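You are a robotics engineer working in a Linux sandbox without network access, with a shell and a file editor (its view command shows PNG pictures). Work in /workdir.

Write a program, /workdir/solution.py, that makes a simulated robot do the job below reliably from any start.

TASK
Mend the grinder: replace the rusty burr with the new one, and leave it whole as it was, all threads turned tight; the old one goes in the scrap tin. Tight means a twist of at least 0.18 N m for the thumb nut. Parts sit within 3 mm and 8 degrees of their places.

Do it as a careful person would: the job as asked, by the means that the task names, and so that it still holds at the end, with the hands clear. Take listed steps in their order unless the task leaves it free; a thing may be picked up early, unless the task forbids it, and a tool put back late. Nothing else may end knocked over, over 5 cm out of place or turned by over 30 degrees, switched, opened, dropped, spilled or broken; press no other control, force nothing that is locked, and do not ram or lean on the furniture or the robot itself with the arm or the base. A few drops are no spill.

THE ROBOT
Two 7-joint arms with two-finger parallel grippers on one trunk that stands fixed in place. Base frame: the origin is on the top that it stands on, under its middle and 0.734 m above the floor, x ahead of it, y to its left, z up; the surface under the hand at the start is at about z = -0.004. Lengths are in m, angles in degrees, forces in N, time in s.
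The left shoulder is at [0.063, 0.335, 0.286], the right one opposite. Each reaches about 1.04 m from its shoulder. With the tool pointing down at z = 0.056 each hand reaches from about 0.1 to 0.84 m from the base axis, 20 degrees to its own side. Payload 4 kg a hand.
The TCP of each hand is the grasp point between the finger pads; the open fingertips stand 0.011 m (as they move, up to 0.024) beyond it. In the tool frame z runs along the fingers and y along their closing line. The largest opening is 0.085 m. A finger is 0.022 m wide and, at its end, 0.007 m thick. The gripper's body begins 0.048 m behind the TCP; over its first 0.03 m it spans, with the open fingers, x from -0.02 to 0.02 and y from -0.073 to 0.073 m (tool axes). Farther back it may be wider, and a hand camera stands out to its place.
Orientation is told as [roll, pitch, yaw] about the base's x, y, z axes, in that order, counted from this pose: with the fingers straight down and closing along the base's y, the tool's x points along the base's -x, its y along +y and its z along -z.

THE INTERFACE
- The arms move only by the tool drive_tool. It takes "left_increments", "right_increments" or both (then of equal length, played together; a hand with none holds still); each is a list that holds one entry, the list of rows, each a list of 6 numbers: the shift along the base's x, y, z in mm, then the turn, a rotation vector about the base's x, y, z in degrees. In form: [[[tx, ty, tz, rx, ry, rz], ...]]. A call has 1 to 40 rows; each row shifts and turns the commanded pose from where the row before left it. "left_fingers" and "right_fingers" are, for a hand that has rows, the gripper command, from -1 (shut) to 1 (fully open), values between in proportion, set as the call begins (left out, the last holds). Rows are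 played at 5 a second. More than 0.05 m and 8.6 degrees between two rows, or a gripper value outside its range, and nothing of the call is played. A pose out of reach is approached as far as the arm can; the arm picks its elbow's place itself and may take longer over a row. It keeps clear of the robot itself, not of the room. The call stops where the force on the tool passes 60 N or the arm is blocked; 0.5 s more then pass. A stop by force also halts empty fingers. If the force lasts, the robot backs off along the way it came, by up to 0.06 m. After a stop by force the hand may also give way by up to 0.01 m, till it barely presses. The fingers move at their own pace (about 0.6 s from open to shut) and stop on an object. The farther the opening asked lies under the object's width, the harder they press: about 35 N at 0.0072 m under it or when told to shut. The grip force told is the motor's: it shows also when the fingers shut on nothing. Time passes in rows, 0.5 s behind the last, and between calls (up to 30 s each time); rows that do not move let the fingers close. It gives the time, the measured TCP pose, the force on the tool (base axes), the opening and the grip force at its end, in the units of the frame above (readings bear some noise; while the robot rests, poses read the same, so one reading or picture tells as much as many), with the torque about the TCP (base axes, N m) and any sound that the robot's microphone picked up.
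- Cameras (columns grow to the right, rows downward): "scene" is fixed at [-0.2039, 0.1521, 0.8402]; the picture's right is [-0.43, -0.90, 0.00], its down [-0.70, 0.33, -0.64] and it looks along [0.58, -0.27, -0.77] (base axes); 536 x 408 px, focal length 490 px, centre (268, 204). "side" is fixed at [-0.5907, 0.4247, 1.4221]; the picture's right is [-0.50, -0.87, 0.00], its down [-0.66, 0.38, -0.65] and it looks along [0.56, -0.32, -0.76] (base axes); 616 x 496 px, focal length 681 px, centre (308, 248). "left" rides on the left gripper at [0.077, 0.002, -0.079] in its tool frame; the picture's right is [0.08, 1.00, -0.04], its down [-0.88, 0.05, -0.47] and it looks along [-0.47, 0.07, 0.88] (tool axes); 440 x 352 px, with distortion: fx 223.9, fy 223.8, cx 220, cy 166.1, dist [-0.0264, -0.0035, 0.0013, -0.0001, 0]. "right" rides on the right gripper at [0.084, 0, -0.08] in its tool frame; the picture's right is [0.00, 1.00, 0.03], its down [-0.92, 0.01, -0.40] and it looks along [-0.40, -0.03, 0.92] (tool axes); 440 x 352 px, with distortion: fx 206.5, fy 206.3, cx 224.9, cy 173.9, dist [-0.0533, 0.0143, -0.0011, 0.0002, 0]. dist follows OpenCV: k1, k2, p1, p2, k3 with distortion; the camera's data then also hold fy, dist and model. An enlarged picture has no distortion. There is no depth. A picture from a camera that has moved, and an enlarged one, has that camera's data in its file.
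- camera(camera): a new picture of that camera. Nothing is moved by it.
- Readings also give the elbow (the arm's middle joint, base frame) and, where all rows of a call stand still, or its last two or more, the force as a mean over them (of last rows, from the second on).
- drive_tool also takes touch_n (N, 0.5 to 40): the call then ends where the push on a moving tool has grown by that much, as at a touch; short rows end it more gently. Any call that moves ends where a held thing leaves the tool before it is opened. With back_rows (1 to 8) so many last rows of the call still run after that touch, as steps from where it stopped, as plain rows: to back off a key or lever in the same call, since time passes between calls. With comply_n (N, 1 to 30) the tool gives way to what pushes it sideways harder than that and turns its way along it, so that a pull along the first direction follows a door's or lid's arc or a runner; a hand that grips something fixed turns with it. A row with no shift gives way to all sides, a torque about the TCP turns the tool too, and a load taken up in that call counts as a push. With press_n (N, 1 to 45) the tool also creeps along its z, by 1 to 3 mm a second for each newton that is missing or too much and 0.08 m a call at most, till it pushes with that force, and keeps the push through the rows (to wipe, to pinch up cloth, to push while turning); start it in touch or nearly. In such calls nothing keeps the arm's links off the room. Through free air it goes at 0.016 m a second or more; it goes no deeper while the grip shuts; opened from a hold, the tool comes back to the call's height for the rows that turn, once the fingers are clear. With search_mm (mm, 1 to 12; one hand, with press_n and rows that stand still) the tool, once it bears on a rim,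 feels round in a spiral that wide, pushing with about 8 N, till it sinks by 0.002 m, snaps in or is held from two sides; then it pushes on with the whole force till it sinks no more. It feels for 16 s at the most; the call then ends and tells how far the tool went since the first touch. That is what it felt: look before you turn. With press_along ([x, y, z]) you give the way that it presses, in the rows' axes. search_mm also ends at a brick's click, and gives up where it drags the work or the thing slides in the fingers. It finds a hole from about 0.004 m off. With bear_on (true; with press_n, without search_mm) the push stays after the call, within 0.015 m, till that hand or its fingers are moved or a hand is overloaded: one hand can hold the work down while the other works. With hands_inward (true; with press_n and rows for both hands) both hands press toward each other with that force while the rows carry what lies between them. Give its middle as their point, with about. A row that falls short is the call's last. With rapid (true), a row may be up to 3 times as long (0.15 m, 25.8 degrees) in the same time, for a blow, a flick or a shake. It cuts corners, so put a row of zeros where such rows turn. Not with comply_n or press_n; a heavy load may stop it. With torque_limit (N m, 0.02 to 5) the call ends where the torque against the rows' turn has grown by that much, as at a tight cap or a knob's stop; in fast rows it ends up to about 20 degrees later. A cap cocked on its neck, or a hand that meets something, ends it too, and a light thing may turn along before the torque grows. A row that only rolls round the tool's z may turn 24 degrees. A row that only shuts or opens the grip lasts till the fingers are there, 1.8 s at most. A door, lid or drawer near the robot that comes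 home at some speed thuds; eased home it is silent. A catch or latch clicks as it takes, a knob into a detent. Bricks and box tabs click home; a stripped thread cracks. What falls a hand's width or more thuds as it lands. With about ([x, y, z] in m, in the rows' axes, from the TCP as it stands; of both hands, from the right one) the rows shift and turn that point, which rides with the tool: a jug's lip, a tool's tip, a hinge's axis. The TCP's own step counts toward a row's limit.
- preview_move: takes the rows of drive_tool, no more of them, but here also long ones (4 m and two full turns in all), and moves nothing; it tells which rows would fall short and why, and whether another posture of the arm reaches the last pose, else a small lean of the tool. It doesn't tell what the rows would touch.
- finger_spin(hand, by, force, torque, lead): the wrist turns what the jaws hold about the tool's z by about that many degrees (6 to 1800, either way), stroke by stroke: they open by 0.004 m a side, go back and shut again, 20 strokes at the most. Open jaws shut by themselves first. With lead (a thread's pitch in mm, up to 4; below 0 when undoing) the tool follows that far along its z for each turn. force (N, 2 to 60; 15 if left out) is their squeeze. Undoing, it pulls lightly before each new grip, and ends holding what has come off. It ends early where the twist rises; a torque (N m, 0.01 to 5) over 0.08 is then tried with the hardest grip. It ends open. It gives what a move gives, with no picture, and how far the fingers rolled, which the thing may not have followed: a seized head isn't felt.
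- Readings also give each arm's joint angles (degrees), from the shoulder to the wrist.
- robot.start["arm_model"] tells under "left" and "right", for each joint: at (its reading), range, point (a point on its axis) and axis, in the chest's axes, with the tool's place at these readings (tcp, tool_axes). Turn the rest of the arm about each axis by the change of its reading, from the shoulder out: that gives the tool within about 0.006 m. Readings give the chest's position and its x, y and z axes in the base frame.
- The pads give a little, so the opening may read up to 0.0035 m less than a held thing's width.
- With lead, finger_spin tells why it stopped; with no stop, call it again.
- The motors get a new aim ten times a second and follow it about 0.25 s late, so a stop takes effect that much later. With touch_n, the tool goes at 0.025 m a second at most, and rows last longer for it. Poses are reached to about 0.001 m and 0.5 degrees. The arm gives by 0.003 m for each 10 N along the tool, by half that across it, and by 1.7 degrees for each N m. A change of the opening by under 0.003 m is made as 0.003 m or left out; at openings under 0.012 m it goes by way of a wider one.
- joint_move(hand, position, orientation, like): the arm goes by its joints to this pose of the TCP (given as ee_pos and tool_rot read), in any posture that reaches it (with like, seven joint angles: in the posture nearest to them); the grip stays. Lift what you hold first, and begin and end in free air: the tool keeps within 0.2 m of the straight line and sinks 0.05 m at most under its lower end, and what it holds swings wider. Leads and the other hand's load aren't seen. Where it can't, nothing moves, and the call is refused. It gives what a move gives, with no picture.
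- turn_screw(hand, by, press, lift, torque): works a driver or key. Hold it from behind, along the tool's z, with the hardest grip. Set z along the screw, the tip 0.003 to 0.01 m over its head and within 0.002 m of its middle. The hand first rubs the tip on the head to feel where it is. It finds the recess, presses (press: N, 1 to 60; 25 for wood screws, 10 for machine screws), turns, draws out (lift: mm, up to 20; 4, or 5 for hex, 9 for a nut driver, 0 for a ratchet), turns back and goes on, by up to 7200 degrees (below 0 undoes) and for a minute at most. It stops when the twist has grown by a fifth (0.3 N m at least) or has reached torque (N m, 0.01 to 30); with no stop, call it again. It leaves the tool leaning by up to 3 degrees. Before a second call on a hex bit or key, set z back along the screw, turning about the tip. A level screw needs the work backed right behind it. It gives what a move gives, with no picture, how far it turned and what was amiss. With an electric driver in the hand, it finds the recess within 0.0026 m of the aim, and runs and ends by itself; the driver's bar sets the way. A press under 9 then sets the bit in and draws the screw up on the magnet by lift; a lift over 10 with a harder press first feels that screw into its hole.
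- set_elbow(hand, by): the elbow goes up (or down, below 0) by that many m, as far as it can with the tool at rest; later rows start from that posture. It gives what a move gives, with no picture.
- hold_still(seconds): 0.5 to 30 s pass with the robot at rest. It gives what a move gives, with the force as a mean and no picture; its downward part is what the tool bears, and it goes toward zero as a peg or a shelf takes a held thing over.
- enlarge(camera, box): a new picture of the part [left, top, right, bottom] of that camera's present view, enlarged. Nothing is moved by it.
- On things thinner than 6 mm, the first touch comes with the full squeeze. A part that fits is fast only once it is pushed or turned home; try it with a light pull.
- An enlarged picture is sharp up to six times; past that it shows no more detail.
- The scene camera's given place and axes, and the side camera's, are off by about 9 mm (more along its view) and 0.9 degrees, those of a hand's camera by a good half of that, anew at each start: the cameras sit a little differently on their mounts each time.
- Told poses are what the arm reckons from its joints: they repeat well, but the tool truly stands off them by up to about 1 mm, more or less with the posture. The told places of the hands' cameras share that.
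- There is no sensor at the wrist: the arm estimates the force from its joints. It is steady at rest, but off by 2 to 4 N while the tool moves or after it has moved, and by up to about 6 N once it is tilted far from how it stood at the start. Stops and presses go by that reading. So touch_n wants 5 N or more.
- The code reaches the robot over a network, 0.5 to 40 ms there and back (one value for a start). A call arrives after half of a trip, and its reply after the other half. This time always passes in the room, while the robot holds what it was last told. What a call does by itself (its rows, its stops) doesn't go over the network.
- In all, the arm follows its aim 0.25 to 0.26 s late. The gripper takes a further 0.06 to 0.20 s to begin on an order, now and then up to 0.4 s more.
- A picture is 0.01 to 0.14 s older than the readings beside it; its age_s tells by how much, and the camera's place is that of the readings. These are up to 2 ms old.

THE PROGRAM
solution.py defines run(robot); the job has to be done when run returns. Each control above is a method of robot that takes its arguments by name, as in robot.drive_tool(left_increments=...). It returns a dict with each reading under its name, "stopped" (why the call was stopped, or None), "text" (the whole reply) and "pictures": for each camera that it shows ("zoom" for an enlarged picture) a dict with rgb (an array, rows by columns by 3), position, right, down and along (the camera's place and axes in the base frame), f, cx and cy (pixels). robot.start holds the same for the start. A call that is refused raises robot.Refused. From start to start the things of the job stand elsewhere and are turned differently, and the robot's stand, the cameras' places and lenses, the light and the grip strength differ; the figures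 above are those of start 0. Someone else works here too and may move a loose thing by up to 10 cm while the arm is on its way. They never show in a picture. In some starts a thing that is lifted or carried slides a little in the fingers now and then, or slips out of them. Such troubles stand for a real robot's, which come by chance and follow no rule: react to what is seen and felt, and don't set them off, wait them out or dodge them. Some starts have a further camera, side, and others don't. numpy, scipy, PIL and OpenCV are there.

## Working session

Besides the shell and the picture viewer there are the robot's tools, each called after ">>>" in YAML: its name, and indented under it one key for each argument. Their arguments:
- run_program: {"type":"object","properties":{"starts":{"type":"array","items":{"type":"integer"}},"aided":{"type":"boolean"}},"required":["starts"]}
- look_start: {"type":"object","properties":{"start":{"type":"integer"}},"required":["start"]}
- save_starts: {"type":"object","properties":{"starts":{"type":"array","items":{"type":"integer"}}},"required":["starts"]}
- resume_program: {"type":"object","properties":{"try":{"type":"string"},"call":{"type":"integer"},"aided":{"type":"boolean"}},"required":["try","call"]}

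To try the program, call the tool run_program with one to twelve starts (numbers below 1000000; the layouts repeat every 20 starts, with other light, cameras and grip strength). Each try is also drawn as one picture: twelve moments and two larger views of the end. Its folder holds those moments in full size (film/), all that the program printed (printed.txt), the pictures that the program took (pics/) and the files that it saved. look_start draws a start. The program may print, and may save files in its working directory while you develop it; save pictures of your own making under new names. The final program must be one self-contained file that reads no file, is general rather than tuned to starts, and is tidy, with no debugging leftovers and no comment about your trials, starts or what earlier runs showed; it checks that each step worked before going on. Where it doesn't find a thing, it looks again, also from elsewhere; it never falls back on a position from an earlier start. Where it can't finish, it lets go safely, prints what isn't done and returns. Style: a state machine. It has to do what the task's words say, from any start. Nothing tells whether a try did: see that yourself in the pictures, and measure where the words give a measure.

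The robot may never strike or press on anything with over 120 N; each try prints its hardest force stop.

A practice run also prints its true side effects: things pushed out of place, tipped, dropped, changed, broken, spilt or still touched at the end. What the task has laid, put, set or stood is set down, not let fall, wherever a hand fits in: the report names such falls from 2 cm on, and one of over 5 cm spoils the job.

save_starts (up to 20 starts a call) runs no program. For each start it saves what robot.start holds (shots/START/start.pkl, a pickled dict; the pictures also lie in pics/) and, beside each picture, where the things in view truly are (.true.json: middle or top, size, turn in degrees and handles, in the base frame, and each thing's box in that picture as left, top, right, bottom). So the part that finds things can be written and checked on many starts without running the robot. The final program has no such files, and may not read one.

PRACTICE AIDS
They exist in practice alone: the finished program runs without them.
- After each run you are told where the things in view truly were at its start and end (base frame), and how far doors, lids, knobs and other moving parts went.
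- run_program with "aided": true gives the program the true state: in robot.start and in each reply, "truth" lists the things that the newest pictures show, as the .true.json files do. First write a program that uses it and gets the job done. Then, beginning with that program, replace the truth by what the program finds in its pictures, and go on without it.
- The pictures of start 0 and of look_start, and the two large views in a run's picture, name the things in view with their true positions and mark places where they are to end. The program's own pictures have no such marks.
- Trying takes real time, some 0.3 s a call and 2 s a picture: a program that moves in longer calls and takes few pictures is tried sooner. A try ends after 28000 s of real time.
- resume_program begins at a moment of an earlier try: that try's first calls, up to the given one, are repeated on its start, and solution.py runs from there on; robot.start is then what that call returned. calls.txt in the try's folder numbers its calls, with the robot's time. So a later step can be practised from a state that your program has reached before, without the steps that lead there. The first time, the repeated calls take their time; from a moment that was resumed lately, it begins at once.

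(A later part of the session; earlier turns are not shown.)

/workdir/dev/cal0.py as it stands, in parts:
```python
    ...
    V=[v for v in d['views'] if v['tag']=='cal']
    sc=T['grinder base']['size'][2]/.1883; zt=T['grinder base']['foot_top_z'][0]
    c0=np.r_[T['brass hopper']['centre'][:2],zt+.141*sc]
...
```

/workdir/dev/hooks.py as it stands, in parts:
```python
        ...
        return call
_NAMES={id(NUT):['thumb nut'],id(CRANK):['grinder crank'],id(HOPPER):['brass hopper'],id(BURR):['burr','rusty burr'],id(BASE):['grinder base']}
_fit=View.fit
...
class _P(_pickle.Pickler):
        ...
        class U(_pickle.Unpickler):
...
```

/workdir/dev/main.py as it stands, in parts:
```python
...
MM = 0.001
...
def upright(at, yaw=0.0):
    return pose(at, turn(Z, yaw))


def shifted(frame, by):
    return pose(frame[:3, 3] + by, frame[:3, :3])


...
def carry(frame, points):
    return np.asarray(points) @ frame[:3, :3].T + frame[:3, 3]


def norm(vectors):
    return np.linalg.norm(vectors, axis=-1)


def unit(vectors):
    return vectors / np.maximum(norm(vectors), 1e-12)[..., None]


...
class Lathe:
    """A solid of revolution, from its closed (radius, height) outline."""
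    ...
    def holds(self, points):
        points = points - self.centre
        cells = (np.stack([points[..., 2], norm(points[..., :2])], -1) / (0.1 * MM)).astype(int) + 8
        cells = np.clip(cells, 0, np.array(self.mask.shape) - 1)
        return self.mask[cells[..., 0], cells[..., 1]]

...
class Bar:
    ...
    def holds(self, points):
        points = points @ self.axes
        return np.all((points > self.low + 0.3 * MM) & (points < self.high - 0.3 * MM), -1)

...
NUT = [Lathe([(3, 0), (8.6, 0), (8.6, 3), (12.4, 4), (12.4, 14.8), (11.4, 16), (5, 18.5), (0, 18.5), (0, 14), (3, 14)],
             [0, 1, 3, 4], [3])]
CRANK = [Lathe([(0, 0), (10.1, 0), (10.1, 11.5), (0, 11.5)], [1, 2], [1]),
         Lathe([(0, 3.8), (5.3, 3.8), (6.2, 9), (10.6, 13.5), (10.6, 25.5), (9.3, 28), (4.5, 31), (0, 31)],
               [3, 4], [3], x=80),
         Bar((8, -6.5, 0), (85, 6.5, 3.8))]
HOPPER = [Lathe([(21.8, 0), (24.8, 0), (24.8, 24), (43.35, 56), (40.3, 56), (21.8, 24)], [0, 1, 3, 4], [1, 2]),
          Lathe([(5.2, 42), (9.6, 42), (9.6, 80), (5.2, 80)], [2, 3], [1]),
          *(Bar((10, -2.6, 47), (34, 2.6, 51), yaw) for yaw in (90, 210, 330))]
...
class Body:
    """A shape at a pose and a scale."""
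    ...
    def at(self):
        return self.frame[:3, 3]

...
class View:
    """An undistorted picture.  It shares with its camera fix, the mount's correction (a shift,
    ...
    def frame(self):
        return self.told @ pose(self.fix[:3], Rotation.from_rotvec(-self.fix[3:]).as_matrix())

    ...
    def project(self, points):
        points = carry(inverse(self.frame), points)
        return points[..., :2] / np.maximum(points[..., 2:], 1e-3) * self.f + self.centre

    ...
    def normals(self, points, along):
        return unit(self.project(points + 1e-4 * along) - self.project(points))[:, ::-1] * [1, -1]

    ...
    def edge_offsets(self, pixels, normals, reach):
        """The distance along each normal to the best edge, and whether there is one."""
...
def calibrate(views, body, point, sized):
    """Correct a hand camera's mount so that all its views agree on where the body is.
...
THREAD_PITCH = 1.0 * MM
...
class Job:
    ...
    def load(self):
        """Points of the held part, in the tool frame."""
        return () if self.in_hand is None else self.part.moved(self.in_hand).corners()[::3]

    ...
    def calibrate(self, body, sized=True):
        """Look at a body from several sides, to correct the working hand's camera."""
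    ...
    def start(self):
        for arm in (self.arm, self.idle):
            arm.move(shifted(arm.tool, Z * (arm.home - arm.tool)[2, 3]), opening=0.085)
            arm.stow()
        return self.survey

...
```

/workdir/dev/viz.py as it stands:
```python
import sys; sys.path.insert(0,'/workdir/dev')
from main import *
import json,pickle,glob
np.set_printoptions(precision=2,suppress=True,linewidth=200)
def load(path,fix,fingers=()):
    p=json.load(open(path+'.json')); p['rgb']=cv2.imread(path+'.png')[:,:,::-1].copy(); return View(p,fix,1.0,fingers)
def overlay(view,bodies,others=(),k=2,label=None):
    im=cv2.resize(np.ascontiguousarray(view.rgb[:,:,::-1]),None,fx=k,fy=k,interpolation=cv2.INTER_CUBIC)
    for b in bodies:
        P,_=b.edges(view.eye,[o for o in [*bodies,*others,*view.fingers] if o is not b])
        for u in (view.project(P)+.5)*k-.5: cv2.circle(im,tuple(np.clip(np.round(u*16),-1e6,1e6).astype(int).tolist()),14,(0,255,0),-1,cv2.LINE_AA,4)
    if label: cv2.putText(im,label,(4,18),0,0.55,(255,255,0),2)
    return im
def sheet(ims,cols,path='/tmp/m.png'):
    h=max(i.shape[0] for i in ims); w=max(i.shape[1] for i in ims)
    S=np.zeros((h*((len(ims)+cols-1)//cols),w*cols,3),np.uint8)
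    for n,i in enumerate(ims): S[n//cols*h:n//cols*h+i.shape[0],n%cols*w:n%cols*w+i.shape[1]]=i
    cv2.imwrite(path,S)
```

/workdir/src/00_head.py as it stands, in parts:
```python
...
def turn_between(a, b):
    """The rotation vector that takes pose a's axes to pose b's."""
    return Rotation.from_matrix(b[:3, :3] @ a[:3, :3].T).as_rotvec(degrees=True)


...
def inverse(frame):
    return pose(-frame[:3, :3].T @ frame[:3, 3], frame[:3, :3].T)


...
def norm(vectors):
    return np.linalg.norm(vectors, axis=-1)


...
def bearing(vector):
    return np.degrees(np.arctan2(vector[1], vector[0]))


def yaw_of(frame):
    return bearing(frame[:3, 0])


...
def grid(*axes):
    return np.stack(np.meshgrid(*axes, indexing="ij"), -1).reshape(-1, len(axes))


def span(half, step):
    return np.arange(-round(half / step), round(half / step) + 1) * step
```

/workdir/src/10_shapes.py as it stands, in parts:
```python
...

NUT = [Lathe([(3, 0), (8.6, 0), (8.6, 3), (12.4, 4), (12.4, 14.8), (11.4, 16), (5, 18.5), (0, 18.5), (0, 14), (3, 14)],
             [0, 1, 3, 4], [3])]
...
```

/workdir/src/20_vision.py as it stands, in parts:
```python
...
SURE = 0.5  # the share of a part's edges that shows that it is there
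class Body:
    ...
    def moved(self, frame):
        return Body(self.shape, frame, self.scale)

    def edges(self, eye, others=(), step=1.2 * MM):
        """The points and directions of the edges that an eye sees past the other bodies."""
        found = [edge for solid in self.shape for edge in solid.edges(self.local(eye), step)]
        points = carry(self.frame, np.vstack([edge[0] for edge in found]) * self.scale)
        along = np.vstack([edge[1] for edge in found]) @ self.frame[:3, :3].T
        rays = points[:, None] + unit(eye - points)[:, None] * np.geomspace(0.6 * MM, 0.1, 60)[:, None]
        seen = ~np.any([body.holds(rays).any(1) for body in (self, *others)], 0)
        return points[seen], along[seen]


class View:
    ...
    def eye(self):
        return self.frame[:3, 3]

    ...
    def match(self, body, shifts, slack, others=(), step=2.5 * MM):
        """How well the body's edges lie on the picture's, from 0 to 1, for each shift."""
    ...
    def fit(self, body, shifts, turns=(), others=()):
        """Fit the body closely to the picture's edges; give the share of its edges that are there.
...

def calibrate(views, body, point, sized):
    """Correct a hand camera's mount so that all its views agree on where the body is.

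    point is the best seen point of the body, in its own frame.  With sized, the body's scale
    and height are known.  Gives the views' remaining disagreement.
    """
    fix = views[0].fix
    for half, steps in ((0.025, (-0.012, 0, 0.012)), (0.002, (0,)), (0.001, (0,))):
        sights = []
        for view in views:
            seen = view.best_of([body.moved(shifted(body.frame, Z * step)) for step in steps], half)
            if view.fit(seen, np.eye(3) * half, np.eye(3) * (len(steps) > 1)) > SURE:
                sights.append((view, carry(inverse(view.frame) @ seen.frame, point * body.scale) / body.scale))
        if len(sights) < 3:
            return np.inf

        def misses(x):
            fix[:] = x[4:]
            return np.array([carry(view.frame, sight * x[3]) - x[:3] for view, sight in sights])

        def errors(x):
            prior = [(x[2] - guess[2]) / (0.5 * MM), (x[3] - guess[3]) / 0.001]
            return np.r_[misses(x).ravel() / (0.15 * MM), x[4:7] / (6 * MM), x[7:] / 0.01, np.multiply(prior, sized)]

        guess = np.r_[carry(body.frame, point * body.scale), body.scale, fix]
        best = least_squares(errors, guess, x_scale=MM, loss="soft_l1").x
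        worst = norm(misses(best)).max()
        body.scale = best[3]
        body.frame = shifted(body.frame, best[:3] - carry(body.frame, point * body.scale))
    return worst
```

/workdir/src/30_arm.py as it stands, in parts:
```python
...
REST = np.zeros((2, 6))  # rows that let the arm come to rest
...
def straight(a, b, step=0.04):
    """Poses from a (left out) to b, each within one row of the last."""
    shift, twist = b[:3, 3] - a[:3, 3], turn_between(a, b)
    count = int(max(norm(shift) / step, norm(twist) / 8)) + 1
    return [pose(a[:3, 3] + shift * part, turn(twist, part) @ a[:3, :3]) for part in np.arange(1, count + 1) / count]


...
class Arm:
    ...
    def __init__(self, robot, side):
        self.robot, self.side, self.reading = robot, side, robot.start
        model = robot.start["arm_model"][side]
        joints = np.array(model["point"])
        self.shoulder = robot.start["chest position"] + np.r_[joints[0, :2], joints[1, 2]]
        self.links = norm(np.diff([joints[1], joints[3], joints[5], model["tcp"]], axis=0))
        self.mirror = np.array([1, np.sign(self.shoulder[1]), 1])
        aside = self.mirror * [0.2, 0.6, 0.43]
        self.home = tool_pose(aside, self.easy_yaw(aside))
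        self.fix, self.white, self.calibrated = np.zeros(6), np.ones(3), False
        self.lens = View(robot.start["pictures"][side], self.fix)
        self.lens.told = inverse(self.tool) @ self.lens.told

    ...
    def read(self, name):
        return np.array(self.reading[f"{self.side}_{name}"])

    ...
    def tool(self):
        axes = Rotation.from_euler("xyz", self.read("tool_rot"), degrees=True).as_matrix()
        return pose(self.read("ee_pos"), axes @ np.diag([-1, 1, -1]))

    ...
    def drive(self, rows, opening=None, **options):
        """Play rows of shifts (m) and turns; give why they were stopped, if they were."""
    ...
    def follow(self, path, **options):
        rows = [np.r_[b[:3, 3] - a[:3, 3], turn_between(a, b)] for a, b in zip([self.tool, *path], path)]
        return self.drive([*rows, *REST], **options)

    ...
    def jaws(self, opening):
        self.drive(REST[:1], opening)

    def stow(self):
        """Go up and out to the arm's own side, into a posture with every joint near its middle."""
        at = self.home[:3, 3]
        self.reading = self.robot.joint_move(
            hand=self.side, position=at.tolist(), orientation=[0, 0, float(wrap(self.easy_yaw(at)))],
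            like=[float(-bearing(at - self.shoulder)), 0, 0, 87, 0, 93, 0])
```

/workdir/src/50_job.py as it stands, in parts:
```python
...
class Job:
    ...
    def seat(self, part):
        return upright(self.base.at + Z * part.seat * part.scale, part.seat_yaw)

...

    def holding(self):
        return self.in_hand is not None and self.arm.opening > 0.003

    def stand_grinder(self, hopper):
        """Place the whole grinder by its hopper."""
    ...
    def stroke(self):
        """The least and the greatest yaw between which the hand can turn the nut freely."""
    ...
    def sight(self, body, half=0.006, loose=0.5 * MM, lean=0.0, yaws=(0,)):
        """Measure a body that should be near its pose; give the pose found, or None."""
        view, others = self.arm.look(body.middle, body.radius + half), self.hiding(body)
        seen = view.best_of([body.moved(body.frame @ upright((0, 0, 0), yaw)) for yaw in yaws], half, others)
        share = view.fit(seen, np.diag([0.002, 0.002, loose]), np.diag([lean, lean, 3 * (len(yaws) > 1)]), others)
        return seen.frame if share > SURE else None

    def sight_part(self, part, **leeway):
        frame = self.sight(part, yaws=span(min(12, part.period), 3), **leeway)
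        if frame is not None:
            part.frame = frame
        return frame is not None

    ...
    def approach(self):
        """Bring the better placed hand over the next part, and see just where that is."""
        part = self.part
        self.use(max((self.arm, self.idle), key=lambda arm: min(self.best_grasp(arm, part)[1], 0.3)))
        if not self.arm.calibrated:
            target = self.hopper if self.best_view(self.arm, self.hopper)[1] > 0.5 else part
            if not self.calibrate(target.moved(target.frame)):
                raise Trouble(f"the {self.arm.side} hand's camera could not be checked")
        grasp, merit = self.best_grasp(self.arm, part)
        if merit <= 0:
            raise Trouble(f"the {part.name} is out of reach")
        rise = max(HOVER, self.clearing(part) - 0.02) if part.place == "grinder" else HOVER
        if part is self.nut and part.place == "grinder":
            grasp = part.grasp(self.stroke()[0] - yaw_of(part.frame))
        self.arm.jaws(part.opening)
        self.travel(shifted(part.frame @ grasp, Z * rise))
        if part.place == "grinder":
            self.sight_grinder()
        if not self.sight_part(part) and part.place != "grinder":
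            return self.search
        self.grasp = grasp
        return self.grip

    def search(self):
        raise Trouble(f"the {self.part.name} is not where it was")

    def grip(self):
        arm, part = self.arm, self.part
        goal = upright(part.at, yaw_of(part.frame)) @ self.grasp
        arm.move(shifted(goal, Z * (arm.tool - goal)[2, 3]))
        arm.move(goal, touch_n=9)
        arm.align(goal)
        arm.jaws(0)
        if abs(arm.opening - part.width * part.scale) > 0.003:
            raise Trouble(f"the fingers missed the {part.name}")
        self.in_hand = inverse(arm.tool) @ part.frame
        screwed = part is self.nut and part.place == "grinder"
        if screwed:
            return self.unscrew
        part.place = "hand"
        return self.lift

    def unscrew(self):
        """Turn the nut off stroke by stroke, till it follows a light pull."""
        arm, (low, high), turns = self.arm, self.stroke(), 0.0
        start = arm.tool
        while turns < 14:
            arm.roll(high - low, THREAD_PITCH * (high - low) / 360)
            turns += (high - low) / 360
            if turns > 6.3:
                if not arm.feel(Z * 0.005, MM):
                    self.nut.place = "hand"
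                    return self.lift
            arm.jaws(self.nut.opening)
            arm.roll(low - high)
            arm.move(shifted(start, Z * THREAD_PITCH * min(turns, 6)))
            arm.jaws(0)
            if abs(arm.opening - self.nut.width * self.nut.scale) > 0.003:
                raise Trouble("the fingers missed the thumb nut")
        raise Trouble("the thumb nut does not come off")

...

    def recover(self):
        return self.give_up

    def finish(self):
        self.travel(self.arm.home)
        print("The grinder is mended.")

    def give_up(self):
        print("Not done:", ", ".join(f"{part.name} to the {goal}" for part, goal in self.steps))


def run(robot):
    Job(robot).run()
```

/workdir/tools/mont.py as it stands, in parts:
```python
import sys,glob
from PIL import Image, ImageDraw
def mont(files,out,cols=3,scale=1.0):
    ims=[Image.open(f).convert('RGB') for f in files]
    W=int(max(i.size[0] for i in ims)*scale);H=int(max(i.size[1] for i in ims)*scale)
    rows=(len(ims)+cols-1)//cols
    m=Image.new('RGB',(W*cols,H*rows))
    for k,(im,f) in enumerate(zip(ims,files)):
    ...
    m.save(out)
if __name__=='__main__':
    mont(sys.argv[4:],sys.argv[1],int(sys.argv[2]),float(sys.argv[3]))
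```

```bash
cd /workdir; ls runs/018_start0/film; python -c "
import pickle
st=pickle.load(open('shots/0/start.pkl','rb')); m=st['arm_model']['right']; print(m['at'],m['axis'])"; sed -n 2,6p runs/018_start0/log.txt | cut -c1-200; sed -n '/STATE grip/,+14p' runs/018_start0/log.txt | cut -c1-200;  python tools/mont.py /tmp/m.png 3 1 $(ls runs/018_start0/film/* | tail -3)
```

```text
00_0s.png
01_19s.png
02_41s.png
03_56s.png
04_79s.png
05_91s.png
06_110s.png
07_126s.png
08_143s.png
09_166s.png
10_200s.png
11_215s.png
[-44.83, 33.86, -87.18, 83.09, 33.95, 94.11, 141.01] [[0.0, 0.0, 1.0], [0.705, 0.7092, 0.0], [-0.3951, 0.3928, -0.8304], [-0.5535, 0.6197, 0.5565], [-0.7754, -0.6273, -0.0727], [-0.6289, 0.7775, -0.0006], [-0.0012, -0.0001, 1.0]]
  1     1    . drive l 3 {'left_fingers': 1.0} [362.4 101.6 430. ] [0.0, 0.0, 0.1] F [-0.6, 0.2, -0.9] Mz 0.02 w 85.3 0.0 q [ 28   9 -10  73   1  97 141] 
  2     9    . joint l 0  [199.9 600.4 429.8] [-0.1, 0.0, -117.4] F [1.9, 0.5, -0.4] Mz 0.03 w 85.3 0.0 q [-63  -1   0  85   0  95   0] 
  3    10    . drive r 5 {'right_fingers': 1.0} [ 454.5 -298.1  430.5] [0.0, -0.1, 0.0] F [2.4, -1.3, -0.9] Mz -0.17 w 85.3 0.0 q [-41  31 -86  69  32 106 144] 
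  4    19    . joint r 0  [ 200.  -600.2  430.2] [0.2, -0.2, 117.3] F [1.5, -1.4, -1.9] Mz -0.21 w 85.3 0.0 q [-1 -4 57 86  3 96 -4] 
  4    19 STATE survey thumb nut left cpu 0
 41   104 STATE grip thumb nut right cpu 23
 42   106    . drive r 3  [201.8 -13.6 251.7] [0.3, 0.1, 116.0] F [1.5, -0.7, -1.6] Mz -0.21 w 38.7 0.1 q [ 116   13   62  108  -13   65 -113] 
 43   109    . drive r 4 {'touch_n': 9} [202.5 -14.3 196.9] [0.0, -0.1, 115.5] F [1.9, 0.0, -1.7] Mz -0.05 w 38.7 0.0 q [ 111   18   59  115  -19   56 -107] 
 44   110    . drive r 3  [202.5 -14.3 197. ] [-0.1, -0.2, 116.0] F [1.6, 0.4, -1.7] Mz -0.07 w 38.7 0.0 q [ 111   18   59  115  -19   56 -106] 
 45   111    . drive r 3  [201.4 -14.  196.9] [-0.1, -0.2, 116.0] F [2.0, -0.3, -2.4] Mz -0.09 w 38.7 0.1 q [ 111   18   59  115  -19   56 -107] 
 46   112    . drive r 3  [202.2 -14.6 197. ] [0.3, 0.2, 115.5] F [3.6, -0.3, -1.0] Mz -0.1 w 38.7 0.1 q [ 111   18   59  115  -19   56 -107] 
 47   114    . drive r 3  [202.  -14.7 196.9] [-0.1, -0.2, 116.0] F [1.9, 0.0, -2.1] Mz -0.12 w 38.7 0.0 q [ 111   18   59  115  -19   56 -107] 
 48   115    . drive r 1 {'right_fingers': -1.0} [202.  -14.7 197. ] [-0.1, -0.2, 116.0] F [1.5, -0.1, -2.1] Mz -0.14 w 24.5 34.7 q [ 111   18   59  115  -19   56 -107] 
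 48   115 STATE unscrew thumb nut right cpu 23
 49   119    . drive r 12  [201.4 -14.5 197.6] [0.4, 0.5, 16.2] F [-3.8, -0.3, -3.3] Mz -0.16 w 24.5 34.4 q [ 11  47 -92 112  48  76  76] 
 50   121    . drive r 1 {'right_fingers': -0.08} [201.5 -14.6 197.5] [0.4, 0.5, 16.3] F [2.7, -1.3, -0.9] Mz -0.17 w 39.3 0.0 q [ 11  47 -92 112  48  76  76] 
 51   125    . drive r 12  [202.2 -14.3 198. ] [-0.1, -0.8, 115.8] F [1.7, -0.8, -1.3] Mz -0.26 w 39.3 0.1 q [124  37  91 116 -40  70 -81] 
 52   126    . drive r 3  [201.8 -15.1 196.9] [0.2, -0.2, 116.2] F [2.1, -2.0, -2.8] Mz -0.21 w 39.3 0.0 q [124  37  90 115 -40  70 -81] 
 53   127    . drive r 1 {'right_fingers': -1.0} [202.  -14.9 197.2] [0.1, -0.2, 116.2] F [2.2, -1.9, -2.1] Mz -0.21 w 24.5 35.3 q [124  37  90 115 -40  70 -81] 
 54   131    . drive r 12  [201.4 -14.8 197.7] [0.4, 0.2, 16.4] F [-2.1, 0.9, -6.7] Mz -0.17 w 24.5 34.9 q [ 11  43 -88 112  46  72  79] 
```

View /tmp/m.png

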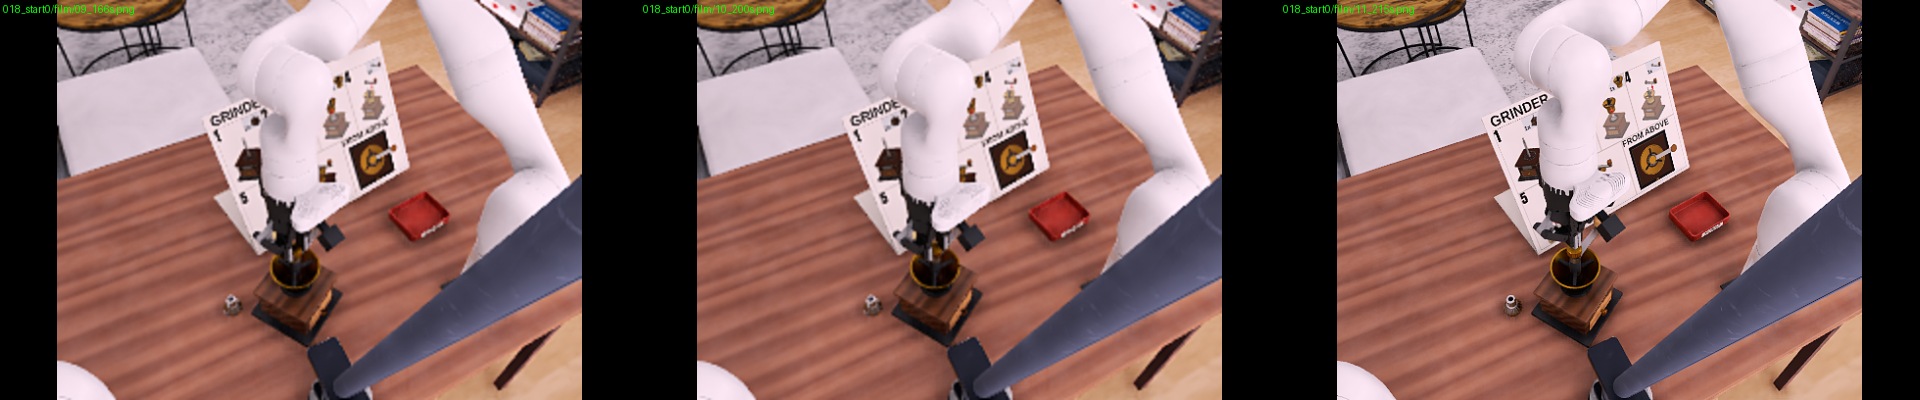

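```bash
cd /workdir; cat > dev/ringfit.py <<'E'
from viz import *
def ring_res(views_bodies,solid_i,k,reach=3):
    rows=[];gaps=[];n=0
    for v,b,others in views_bodies:
        L=b.shape[solid_i]; r,z=L.outline[k]; th=np.linspace(0,2*np.pi,90,endpoint=False); U=np.c_[np.cos(th),np.sin(th),0*th]
        P=carry(b.frame,(L.centre+r*U+z*Z)*b.scale); Uw=U@b.frame[:3,:3].T; A=np.cross(b.frame[:3,2],Uw)
        rays=P[:,None]+unit(v.eye-P)[:,None]*np.geomspace(.6*MM,.1,60)[:,None]
        ok=~np.any([o.holds(rays).any(1) for o in [b,*others,*v.fingers]],0)
        if ok.sum()<3: continue
        P,Uw,A=P[ok],Uw[ok],A[ok]; N=v.normals(P,A); px=v.project(P); ppm=v.f/norm(P.mean(0)-v.eye)*MM
        g,f=v.edge_offsets(px,N,max(2.5,.8*ppm)); n+=len(P)
        J=np.c_[((v.project(P+MM*Uw)-px)*N).sum(1),((v.project(P+MM*b.frame[:3,2])-px)*N).sum(1)]
        rows.append(J[f]/ppm); gaps.append(g[f]/ppm)
    if not rows: return 'unseen'
    A=np.vstack(rows); g=np.concatenate(gaps)
    r=least_squares(lambda x:np.r_[A@x-g,x*.3],[0,0],loss='cauchy',f_scale=.3)
    return '%s -> %s n %d found %.2f mad %.2f'%(L.outline[k]/MM,L.outline[k]/MM+r.x,n,len(g)/n,np.median(abs(r.fun)))
if __name__=='__main__':
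  RIM=[Lathe([(21.8, 0), (24.8, 0), (24.8, 24), (43.35, 56), (40.3, 56), (21.8, 24)], [3, 4], [])]
  D={k:[] for k in ('HOPPER','NUT','CRANK')}
  for s in range(10):
    d=pickle.load(open(f'/workdir/runs/016_start{s}/data.pkl','rb')); T=d['truth']; fix=np.zeros(6)
    V=[View(v['pic'],fix) for v in d['views'] if v['tag']=='cal']
    sc=T['grinder base']['size'][2]/.1883; zt=T['grinder base']['foot_top_z'][0]; yaw=T['grinder base']['yaw']
    h=Body(RIM,upright(np.r_[T['brass hopper']['centre'][:2],zt+.085*sc],yaw),sc); w=calibrate(V,h,Z*.056,False)
    o='%d worst %.2f ds%% %.2f dtable %.1f drim %.1f'%(s,w*1000,(h.scale/sc-1)*100,(h.at[2]-.085*h.scale-zt)*1000,(h.at[2]+.056*h.scale-zt-.141*sc)*1000)
    for shp in (RIM,HOPPER):
        f2=np.zeros(6); V2=[View(v['pic'],f2) for v in d['views'] if v['tag']=='cal']; V2=[V2[i] for i in (1,3,5,7,8)]
        h2=Body(shp,h.frame.copy(),sc); calibrate(V2,h2,Z*.056,False); o+=' | 5v ds%% %.2f dz %.1f'%((h2.scale/h.scale-1)*100,(h2.at[2]+.056*h2.scale-h.at[2]-.056*h.scale)*1000)
    print(o)
    B=dict(HOPPER=Body(HOPPER,h.frame,h.scale),CRANK=Body(CRANK,shifted(h.frame,Z*.080*h.scale),h.scale),NUT=Body(NUT,shifted(h.frame,Z*.0915*h.scale),h.scale))
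    for k,b in B.items(): D[k]+=[(v,b,[o for o in B.values() if o is not b]) for v in V]
  for k in D:
    for i,L in enumerate(globals()[k]):
        if isinstance(L,Lathe):
            for j in L.rings: print(k,i,j,ring_res(D[k],i,j))
E
cd dev; python ringfit.py
```

```text
0 worst 3.37 ds% -24.64 dtable 59.6 drim 25.7 | 5v ds% 32.69 dz 13.5 | 5v ds% 32.69 dz 13.5
1 worst 0.28 ds% -0.16 dtable -0.2 drim -0.5 | 5v ds% 0.31 dz -0.6 | 5v ds% 0.27 dz -0.6
2 worst 0.65 ds% -0.75 dtable 1.8 drim 0.7 | 5v ds% 1.00 dz -1.2 | 5v ds% 1.01 dz -1.2
3 worst 0.23 ds% 0.47 dtable -1.3 drim -0.6 | 5v ds% -2.84 dz -1.1 | 5v ds% -0.47 dz -0.3
4 worst 0.30 ds% 0.25 dtable -0.2 drim 0.1 | 5v ds% 0.07 dz -0.1 | 5v ds% 0.12 dz -0.1
5 worst 0.23 ds% -0.09 dtable -1.0 drim -1.1 | 5v ds% 0.04 dz -0.2 | 5v ds% 0.07 dz -0.2
6 worst 0.25 ds% 0.03 dtable -0.5 drim -0.4 | 5v ds% -0.07 dz 0.1 | 5v ds% -0.04 dz -0.1
7 worst 1.98 ds% -14.49 dtable 35.5 drim 14.4 | 5v ds% 16.55 dz -15.4 | 5v ds% 16.94 dz 8.4
8 worst 0.32 ds% 0.09 dtable -1.2 drim -1.1 | 5v ds% 0.29 dz -0.7 | 5v ds% 0.31 dz -0.7
9 worst 0.40 ds% -0.14 dtable 1.0 drim 0.8 | 5v ds% 0.64 dz -0.7 | 5v ds% 0.66 dz -0.9
HOPPER 0 0 [21.8  0. ] -> [20.98 -0.53] n 3086 found 0.73 mad 0.37
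HOPPER 0 1 unseen
HOPPER 0 3 [43.35 56.  ] -> [43.36 55.91] n 8213 found 0.95 mad 0.10
HOPPER 0 4 [40.3 56. ] -> [40.3  56.08] n 8080 found 0.94 mad 0.09
HOPPER 1 2 [ 9.6 80. ] -> [ 9.36 80.12] n 16 found 1.00 mad 0.11
HOPPER 1 3 unseen
NUT 0 0 unseen
NUT 0 1 unseen
NUT 0 3 [12.4  4. ] -> [12.57  4.83] n 4525 found 0.95 mad 0.19
NUT 0 4 [12.4 14.8] -> [12.43 15.41] n 9000 found 0.88 mad 0.27
CRANK 0 1 [10.1  0. ] -> [10.11  1.44] n 3187 found 0.90 mad 0.22
CRANK 0 2 [10.1 11.5] -> [10.13 11.78] n 360 found 1.00 mad 0.22
CRANK 1 3 [10.6 13.5] -> [10.72 13.39] n 4662 found 0.11 mad 0.35
CRANK 1 4 [10.6 25.5] -> [10.73 25.39] n 7680 found 0.09 mad 0.62
```

```bash
cd /workdir; cat > dev/ed.py <<'E'
def rep(f,*pairs):
    p='/workdir/src/'+f if not f.startswith('/') else f; s=open(p).read()
    for a,b in zip(pairs[::2],pairs[1::2]):
        assert s.count(a)==1,(f,s.count(a),a)
        s=s.replace(a,b)
    open(p,'w').write(s)
def fn(f,name,new):
    import re
    p='/workdir/src/'+f; s=open(p).read()
    m=re.search(r'^( *)def '+name+r'\(.*?\n(?=\n+(?:\1(?:def |@|# |class )|\S)|\Z)',s,re.S|re.M); assert m,name
    s=s[:m.start()]+new.lstrip('\n')+s[m.end():] if new.strip() else s[:m.start()]+s[m.end():].lstrip('\n')
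    open(p,'w').write(s)
E
cd dev; python - <<'E'
from ed import *
rep('10_shapes.py','(12.4, 4), (12.4, 14.8)','(12.5, 4.2), (12.45, 15)','[(21.8, 0), (24.8, 0)','[(21.2, 0), (24.8, 0)','(40.3, 56), (21.8, 24)','(40.3, 56), (21.2, 24)')
fn('20_vision.py','slide','''
    def slide(self, body, half, others=(), ways=(X, Y)):
        """Shift the body along these ways to where its edges match best; give how well they do."""
        step = max(half / 7, 0.5 * MM)
        while True:
            shifts = grid(*[span(half, step)] * len(ways)) @ np.array(ways)
            scores = self.match(body, shifts, max(1.5 * step, MM), others)
            body.frame = shifted(body.frame, shifts[scores.argmax()])
            if step < 0.7 * MM:
                return scores.max()
            half, step = 2 * step, max(step / 2.5, 0.5 * MM)
''')
fn('20_vision.py','best_of','''
    def best_of(self, bodies, half, others=(), ways=(X, Y)):
        return max(bodies, key=lambda body: self.slide(body, half, others, ways))
''')
fn('20_vision.py','calibrate','''
def calibrate(views, body, point, sized):
    """Correct a hand camera's mount so that all its views agree on where the body is.

    point is the best seen point of the body, in its own frame.  With sized, the body's scale
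    and height are known.  Gives the views' remaining disagreement.
    """
    fix = views[0].fix
    guess = np.r_[carry(body.frame, point * body.scale), body.scale, np.zeros(6)]
    doubt = np.r_[0.1, 0.1, (0.5 * MM, 0.001) if sized else (0.02, 0.05), [6 * MM] * 3, [0.01] * 3]

    def misses(x):
        fix[:] = x[4:]
        return np.array([carry(view.frame, sight * x[3]) - x[:3] for view, sight in sights]) / x[3]

    for half in (0.025, 0.007, 0.001):
        sights = []
        for view in views:
            seen = body.moved(body.frame)
            view.slide(seen, half, ways=(*view.frame[:3, :2].T, unit(body.middle - view.eye)))
            if view.fit(seen, np.eye(3) * 0.01, np.eye(3) * (half > 0.01)) > SURE:
                sights.append((view, carry(inverse(view.frame) @ seen.frame, point * body.scale) / body.scale))
        if len(sights) < max(3, len(views) - 1):
            return np.inf
        best = least_squares(lambda x: np.r_[misses(x).ravel() / (0.12 * MM), (x - guess) / doubt], guess,
                             x_scale=MM, loss="soft_l1", f_scale=2).x
        worst = norm(misses(best)).max()
        body.scale = best[3]
        body.frame = shifted(body.frame, best[:3] - carry(body.frame, point * body.scale))
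    return worst
''')
rep('20_vision.py','''        rays = points[:, None] + unit(eye - points)[:, None] * np.geomspace(0.6 * MM, 0.1, 60)[:, None]
        seen = ~np.any([body.holds(rays).any(1) for body in (self, *others)], 0)
        return points[seen], along[seen]''','''        for body in (self, *others):
            rays = points[:, None] + unit(eye - points)[:, None] * np.geomspace(0.6 * MM, 0.1, 50)[:, None]
            seen = ~body.holds(rays).any(1)
            points, along = points[seen], along[seen]
        return points, along''')
rep('00_head.py','return np.linalg.norm(vectors, axis=-1)','return np.sqrt(np.einsum("...i,...i", vectors, vectors))')
rep('30_arm.py','like=[float(-bearing(at - self.shoulder))','like=[float(self.swing * bearing(at - self.shoulder))','''        aside = self''','''        self.swing = np.sign(model["axis"][0][2])
        aside = self''')
fn('30_arm.py','align','''
    def align(self, goal, near=0.3 * MM):
        """Take up the last fraction of a millimetre."""
        for _ in range(6):
            shift, twist = (goal - self.tool)[:3, 3], turn_between(self.tool, goal)
            if norm(shift[:2]) < near and norm(twist) < 0.6:
                return
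            self.drive([0.6 * np.r_[shift, twist], REST[0]])
''')
rep('50_job.py','''        seen = view.best_of([body.moved(body.frame @ upright((0, 0, 0), yaw)) for yaw in yaws], half, others)
''','''        trials = [body.moved(body.frame @ upright((0, 0, 0), yaw)) for yaw in yaws]
        seen = view.best_of(trials, half, others, (X, Y, Z) if loose > MM else (X, Y))
''','''        arm.align(goal)
        arm.jaws(0)''','''        arm.align(goal, 0.6 * MM)
        arm.jaws(0)''','''        if not self.sight_part(part) and part.place != "grinder":''','''        loose = 0.003 if part is self.nut and part.place == "grinder" else 0.5 * MM
        if not self.sight_part(part, loose=loose) and part.place != "grinder":''',
'''        arm, (low, high), turns = self.arm, self.stroke(), 0.0
        start = arm.tool
''','''        arm, (low, high) = self.arm, self.stroke()
        turns = max(0, (self.nut.frame - self.seat(self.nut))[2, 3] / THREAD_PITCH)
        start = shifted(arm.tool, -Z * THREAD_PITCH * turns)
''')
fn('50_job.py','holding','''
    def holding(self):
        return self.part.place == "hand" and self.arm.opening > 0.003
''')
fn('50_job.py','recover','''
    def recover(self):
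        """After a setback: draw the hand clear, and take the step up again from where things are."""
        arm, part = self.arm, self.part
        arm.drive(REST)
        if self.new not in self.known:
            return self.survey
        if self.holding():
            return self.lift
        if part.place == "hand":
            frame = arm.tool @ self.in_hand
            part.place, part.frame = "table", upright([*frame[:2, 3], self.table], yaw_of(frame))
            if norm(part.at - self.base.at) < 0.004:
                part.place, part.frame = "grinder", self.seat(part)
        self.in_hand = None
        arm.jaws(part.opening)
        arm.follow(straight(arm.tool, shifted(arm.tool, Z * np.clip(0.3 - arm.tool[2, 3], 0, 0.1)), 0.02))
        return self.approach
''')
E
python build.py hooks.py; time python ringfit.py | head -10
```

```text
0 worst 0.31 ds% 0.23 dtable 0.4 drim 0.7 | 5v ds% 0.12 dz -0.0 | 5v ds% 0.21 dz -0.2
1 worst 0.27 ds% -0.17 dtable -0.2 drim -0.5 | 5v ds% 0.34 dz -0.7 | 5v ds% 0.29 dz -0.7
2 worst 0.62 ds% -0.69 dtable 1.6 drim 0.6 | 5v ds% 0.87 dz -1.0 | 5v ds% 0.89 dz -1.1
3 worst 0.22 ds% 0.21 dtable -0.6 drim -0.3 | 5v ds% 0.01 dz -0.1 | 5v ds% 0.02 dz -0.2
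4 worst 0.31 ds% 0.26 dtable -0.2 drim 0.1 | 5v ds% 0.06 dz -0.1 | 5v ds% 0.10 dz -0.1
5 worst 0.23 ds% -0.09 dtable -1.0 drim -1.1 | 5v ds% 0.05 dz -0.2 | 5v ds% 0.07 dz -0.2
6 worst 0.25 ds% 0.03 dtable -0.5 drim -0.4 | 5v ds% -0.08 dz 0.0 | 5v ds% -0.05 dz -0.1
7 worst 0.31 ds% -0.52 dtable 0.1 drim -0.7 | 5v ds% 0.27 dz -0.4 | 5v ds% 0.28 dz -0.5
8 worst 0.35 ds% 0.07 dtable -1.2 drim -1.1 | 5v ds% 0.28 dz -0.6 | 5v ds% 0.30 dz -0.7
9 worst 0.35 ds% 0.01 dtable 0.6 drim 0.6 | 5v ds% 0.49 dz -0.5 | 5v ds% 0.50 dz -0.7
real	1m14.421s
user	1m11.955s
sys	0m1.701s
```

>>> run_program:
  starts: [0,1,2,3]
  aided: true

```text
start 0: the program ran to its end; ended at 521 s after 259 calls; force stops 0; side effects: none; picture: runs/019_start0/film.png
truly, at the start (base frame, m): grinder base middle [0.201, -0.014, 0.088], turned -57.0 degrees; burr middle [0.248, 0.098, 0.015], turned -84.0 degrees; brass hopper middle [0.201, -0.014, 0.118], turned -57.0 degrees; grinder crank middle [0.223, -0.048, 0.173], turned -57.0 degrees; thumb nut middle [0.201, -0.014, 0.178], turned -57.0 degrees; rusty burr middle [0.201, -0.014, 0.098], turned -57.0 degrees; scrap top [0.273, -0.336, 0.0], turned -83.0 degrees; grinder leaflet middle [0.467, -0.178, 0.129], turned -80.0 degrees; scrap tin middle [0.273, -0.336, 0.008], turned -83.0 degrees
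truly, at the end (base frame, m): grinder base middle [0.201, -0.015, 0.088], turned -57.0 degrees; burr middle [0.201, -0.015, 0.098], turned -75.0 degrees; brass hopper middle [0.201, -0.015, 0.118], turned -59.0 degrees; grinder crank middle [0.183, 0.225, 0.011], turned -180.0 degrees; thumb nut middle [0.123, 0.147, 0.005], turned -32.0 degrees; rusty burr middle [0.279, -0.334, 0.019], turned -41.0 degrees; scrap top [0.273, -0.336, 0.0], turned -83.0 degrees
Setback: stopped in row 5 (left hand): the held thing left the tool; the commanded pose is now the measured one
Setback: there is no clear way for the hand
Setback: there is no clear way for the hand
Setback: there is no clear way for the hand
Setback: there is no clear way for the hand
Setback: there is no clear way for the hand
Setback: there is no clear way for the hand
Setback: there is no clear way for the hand
Setback: there is no clear way for the hand
Setback: there is no clear way for the hand
Not done: crank to the grinder, thumb nut to the grinder

start 1: the program ran to its end; ended at 406 s after 193 calls; force stops 0; side effects: none; picture: runs/019_start1/film.png
truly, at the start (base frame, m): grinder base middle [0.246, 0.026, 0.095], turned -131.0 degrees; burr middle [0.238, 0.226, 0.018], turned -54.0 degrees; brass hopper middle [0.246, 0.026, 0.127], turned -131.0 degrees; grinder crank middle [0.218, -0.006, 0.182], turned -131.0 degrees; thumb nut middle [0.246, 0.026, 0.191], turned -58.0 degrees; rusty burr middle [0.246, 0.026, 0.106], turned -131.0 degrees; scrap top [0.25, -0.194, 0.002], turned -60.0 degrees; grinder leaflet middle [0.52, 0.006, 0.131], turned -91.0 degrees; scrap tin middle [0.25, -0.194, 0.011], turned -60.0 degrees
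truly, at the end (base frame, m): grinder base middle [0.246, 0.025, 0.095], turned -130.0 degrees; burr middle [0.238, 0.226, 0.018], turned -54.0 degrees; brass hopper middle [0.347, -0.115, 0.039], turned -45.0 degrees; grinder crank middle [0.358, 0.145, 0.014], turned -75.0 degrees; thumb nut middle [0.105, 0.146, 0.007], turned 58.0 degrees; rusty burr middle [0.235, -0.193, 0.022], turned -1.0 degrees; scrap top [0.25, -0.194, 0.002], turned -60.0 degrees
Setback: there is no clear way for the hand
Setback: there is no clear way for the hand
Setback: there is no clear way for the hand
Setback: there is no clear way for the hand
Setback: there is no clear way for the hand
Setback: there is no clear way for the hand
Setback: there is no clear way for the hand
Setback: there is no clear way for the hand
Setback: there is no clear way for the hand
Not done: new burr to the grinder, hopper to the grinder, crank to the grinder, thumb nut to the grinder

start 2: the program ran to its end; ended at 369 s after 191 calls; force stops 0; side effects: none; picture: runs/019_start2/film.png
truly, at the start (base frame, m): grinder base middle [0.469, 0.017, 0.089], turned 111.0 degrees; burr middle [0.431, -0.191, 0.011], turned 81.0 degrees; brass hopper middle [0.469, 0.017, 0.12], turned 111.0 degrees; grinder crank middle [0.454, 0.056, 0.176], turned 111.0 degrees; thumb nut middle [0.469, 0.017, 0.185], turned -153.0 degrees; rusty burr middle [0.469, 0.017, 0.099], turned 111.0 degrees; scrap top [0.407, 0.19, -0.004], turned 79.0 degrees; grinder leaflet middle [0.207, -0.016, 0.124], turned 100.0 degrees
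truly, at the end (base frame, m): grinder base middle [0.469, 0.016, 0.089], turned 111.0 degrees; burr middle [0.431, -0.191, 0.011], turned 81.0 degrees; brass hopper middle [0.31, 0.216, 0.033], turned 123.0 degrees; grinder crank middle [0.227, 0.267, 0.007], turned -15.0 degrees; thumb nut middle [0.409, -0.103, 0.001], turned -46.0 degrees; rusty burr middle [0.402, 0.198, 0.016], turned 118.0 degrees; scrap top [0.407, 0.19, -0.004], turned 79.0 degrees; grinder leaflet middle [0.207, -0.016, 0.124], turned 100.0 degrees; scrap tin middle [0.407, 0.19, 0.005], turned 79.0 degrees
Setback: the new burr is not where it was
Setback: the new burr is not where it was
Setback: the new burr is not where it was
Setback: the new burr is not where it was
Setback: the new burr is not where it was
Setback: the new burr is not where it was
Setback: the new burr is not where it was
Setback: the new burr is not where it was
Setback: the new burr is not where it was
Not done: new burr to the grinder, hopper to the grinder, crank to the grinder, thumb nut to the grinder

start 3: the program ran to its end; ended at 684 s after 210 calls; force stops 0; side effects: none; picture: runs/019_start3/film.png
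truly, at the start (base frame, m): grinder base middle [0.603, 0.042, 0.087], turned 94.0 degrees; burr middle [0.478, -0.188, 0.011], turned 86.0 degrees; brass hopper middle [0.603, 0.042, 0.118], turned 94.0 degrees; grinder crank middle [0.601, 0.083, 0.172], turned 93.0 degrees; thumb nut middle [0.603, 0.042, 0.18], turned 107.0 degrees; rusty burr middle [0.603, 0.042, 0.097], turned 94.0 degrees; scrap top [0.429, 0.215, -0.004], turned 86.0 degrees; scrap tin middle [0.429, 0.215, 0.005], turned 86.0 degrees; grinder leaflet middle [0.204, 0.016, 0.124], turned 89.0 degrees
truly, at the end (base frame, m): grinder base middle [0.603, 0.042, 0.087], turned 94.0 degrees; burr middle [0.478, -0.188, 0.011], turned 86.0 degrees; brass hopper middle [0.603, 0.042, 0.118], turned 94.0 degrees; grinder crank middle [0.601, 0.083, 0.172], turned 93.0 degrees; thumb nut middle [0.603, 0.042, 0.18], turned 107.0 degrees; rusty burr middle [0.603, 0.042, 0.097], turned 94.0 degrees; scrap top [0.429, 0.215, -0.004], turned 86.0 degrees
Setback: there is no clear way for the hand
Setback: there is no clear way for the hand
Setback: there is no clear way for the hand
Setback: there is no clear way for the hand
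Setback: there is no clear way for the hand
Setback: there is no clear way for the hand
Setback: there is no clear way for the hand
Setback: there is no clear way for the hand
Setback: there is no clear way for the hand
Not done: thumb nut to the table, crank to the table, hopper to the table, rusty burr to the tin, new burr to the grinder, hopper to the grinder, crank to the grinder, thumb nut to the grinder
```

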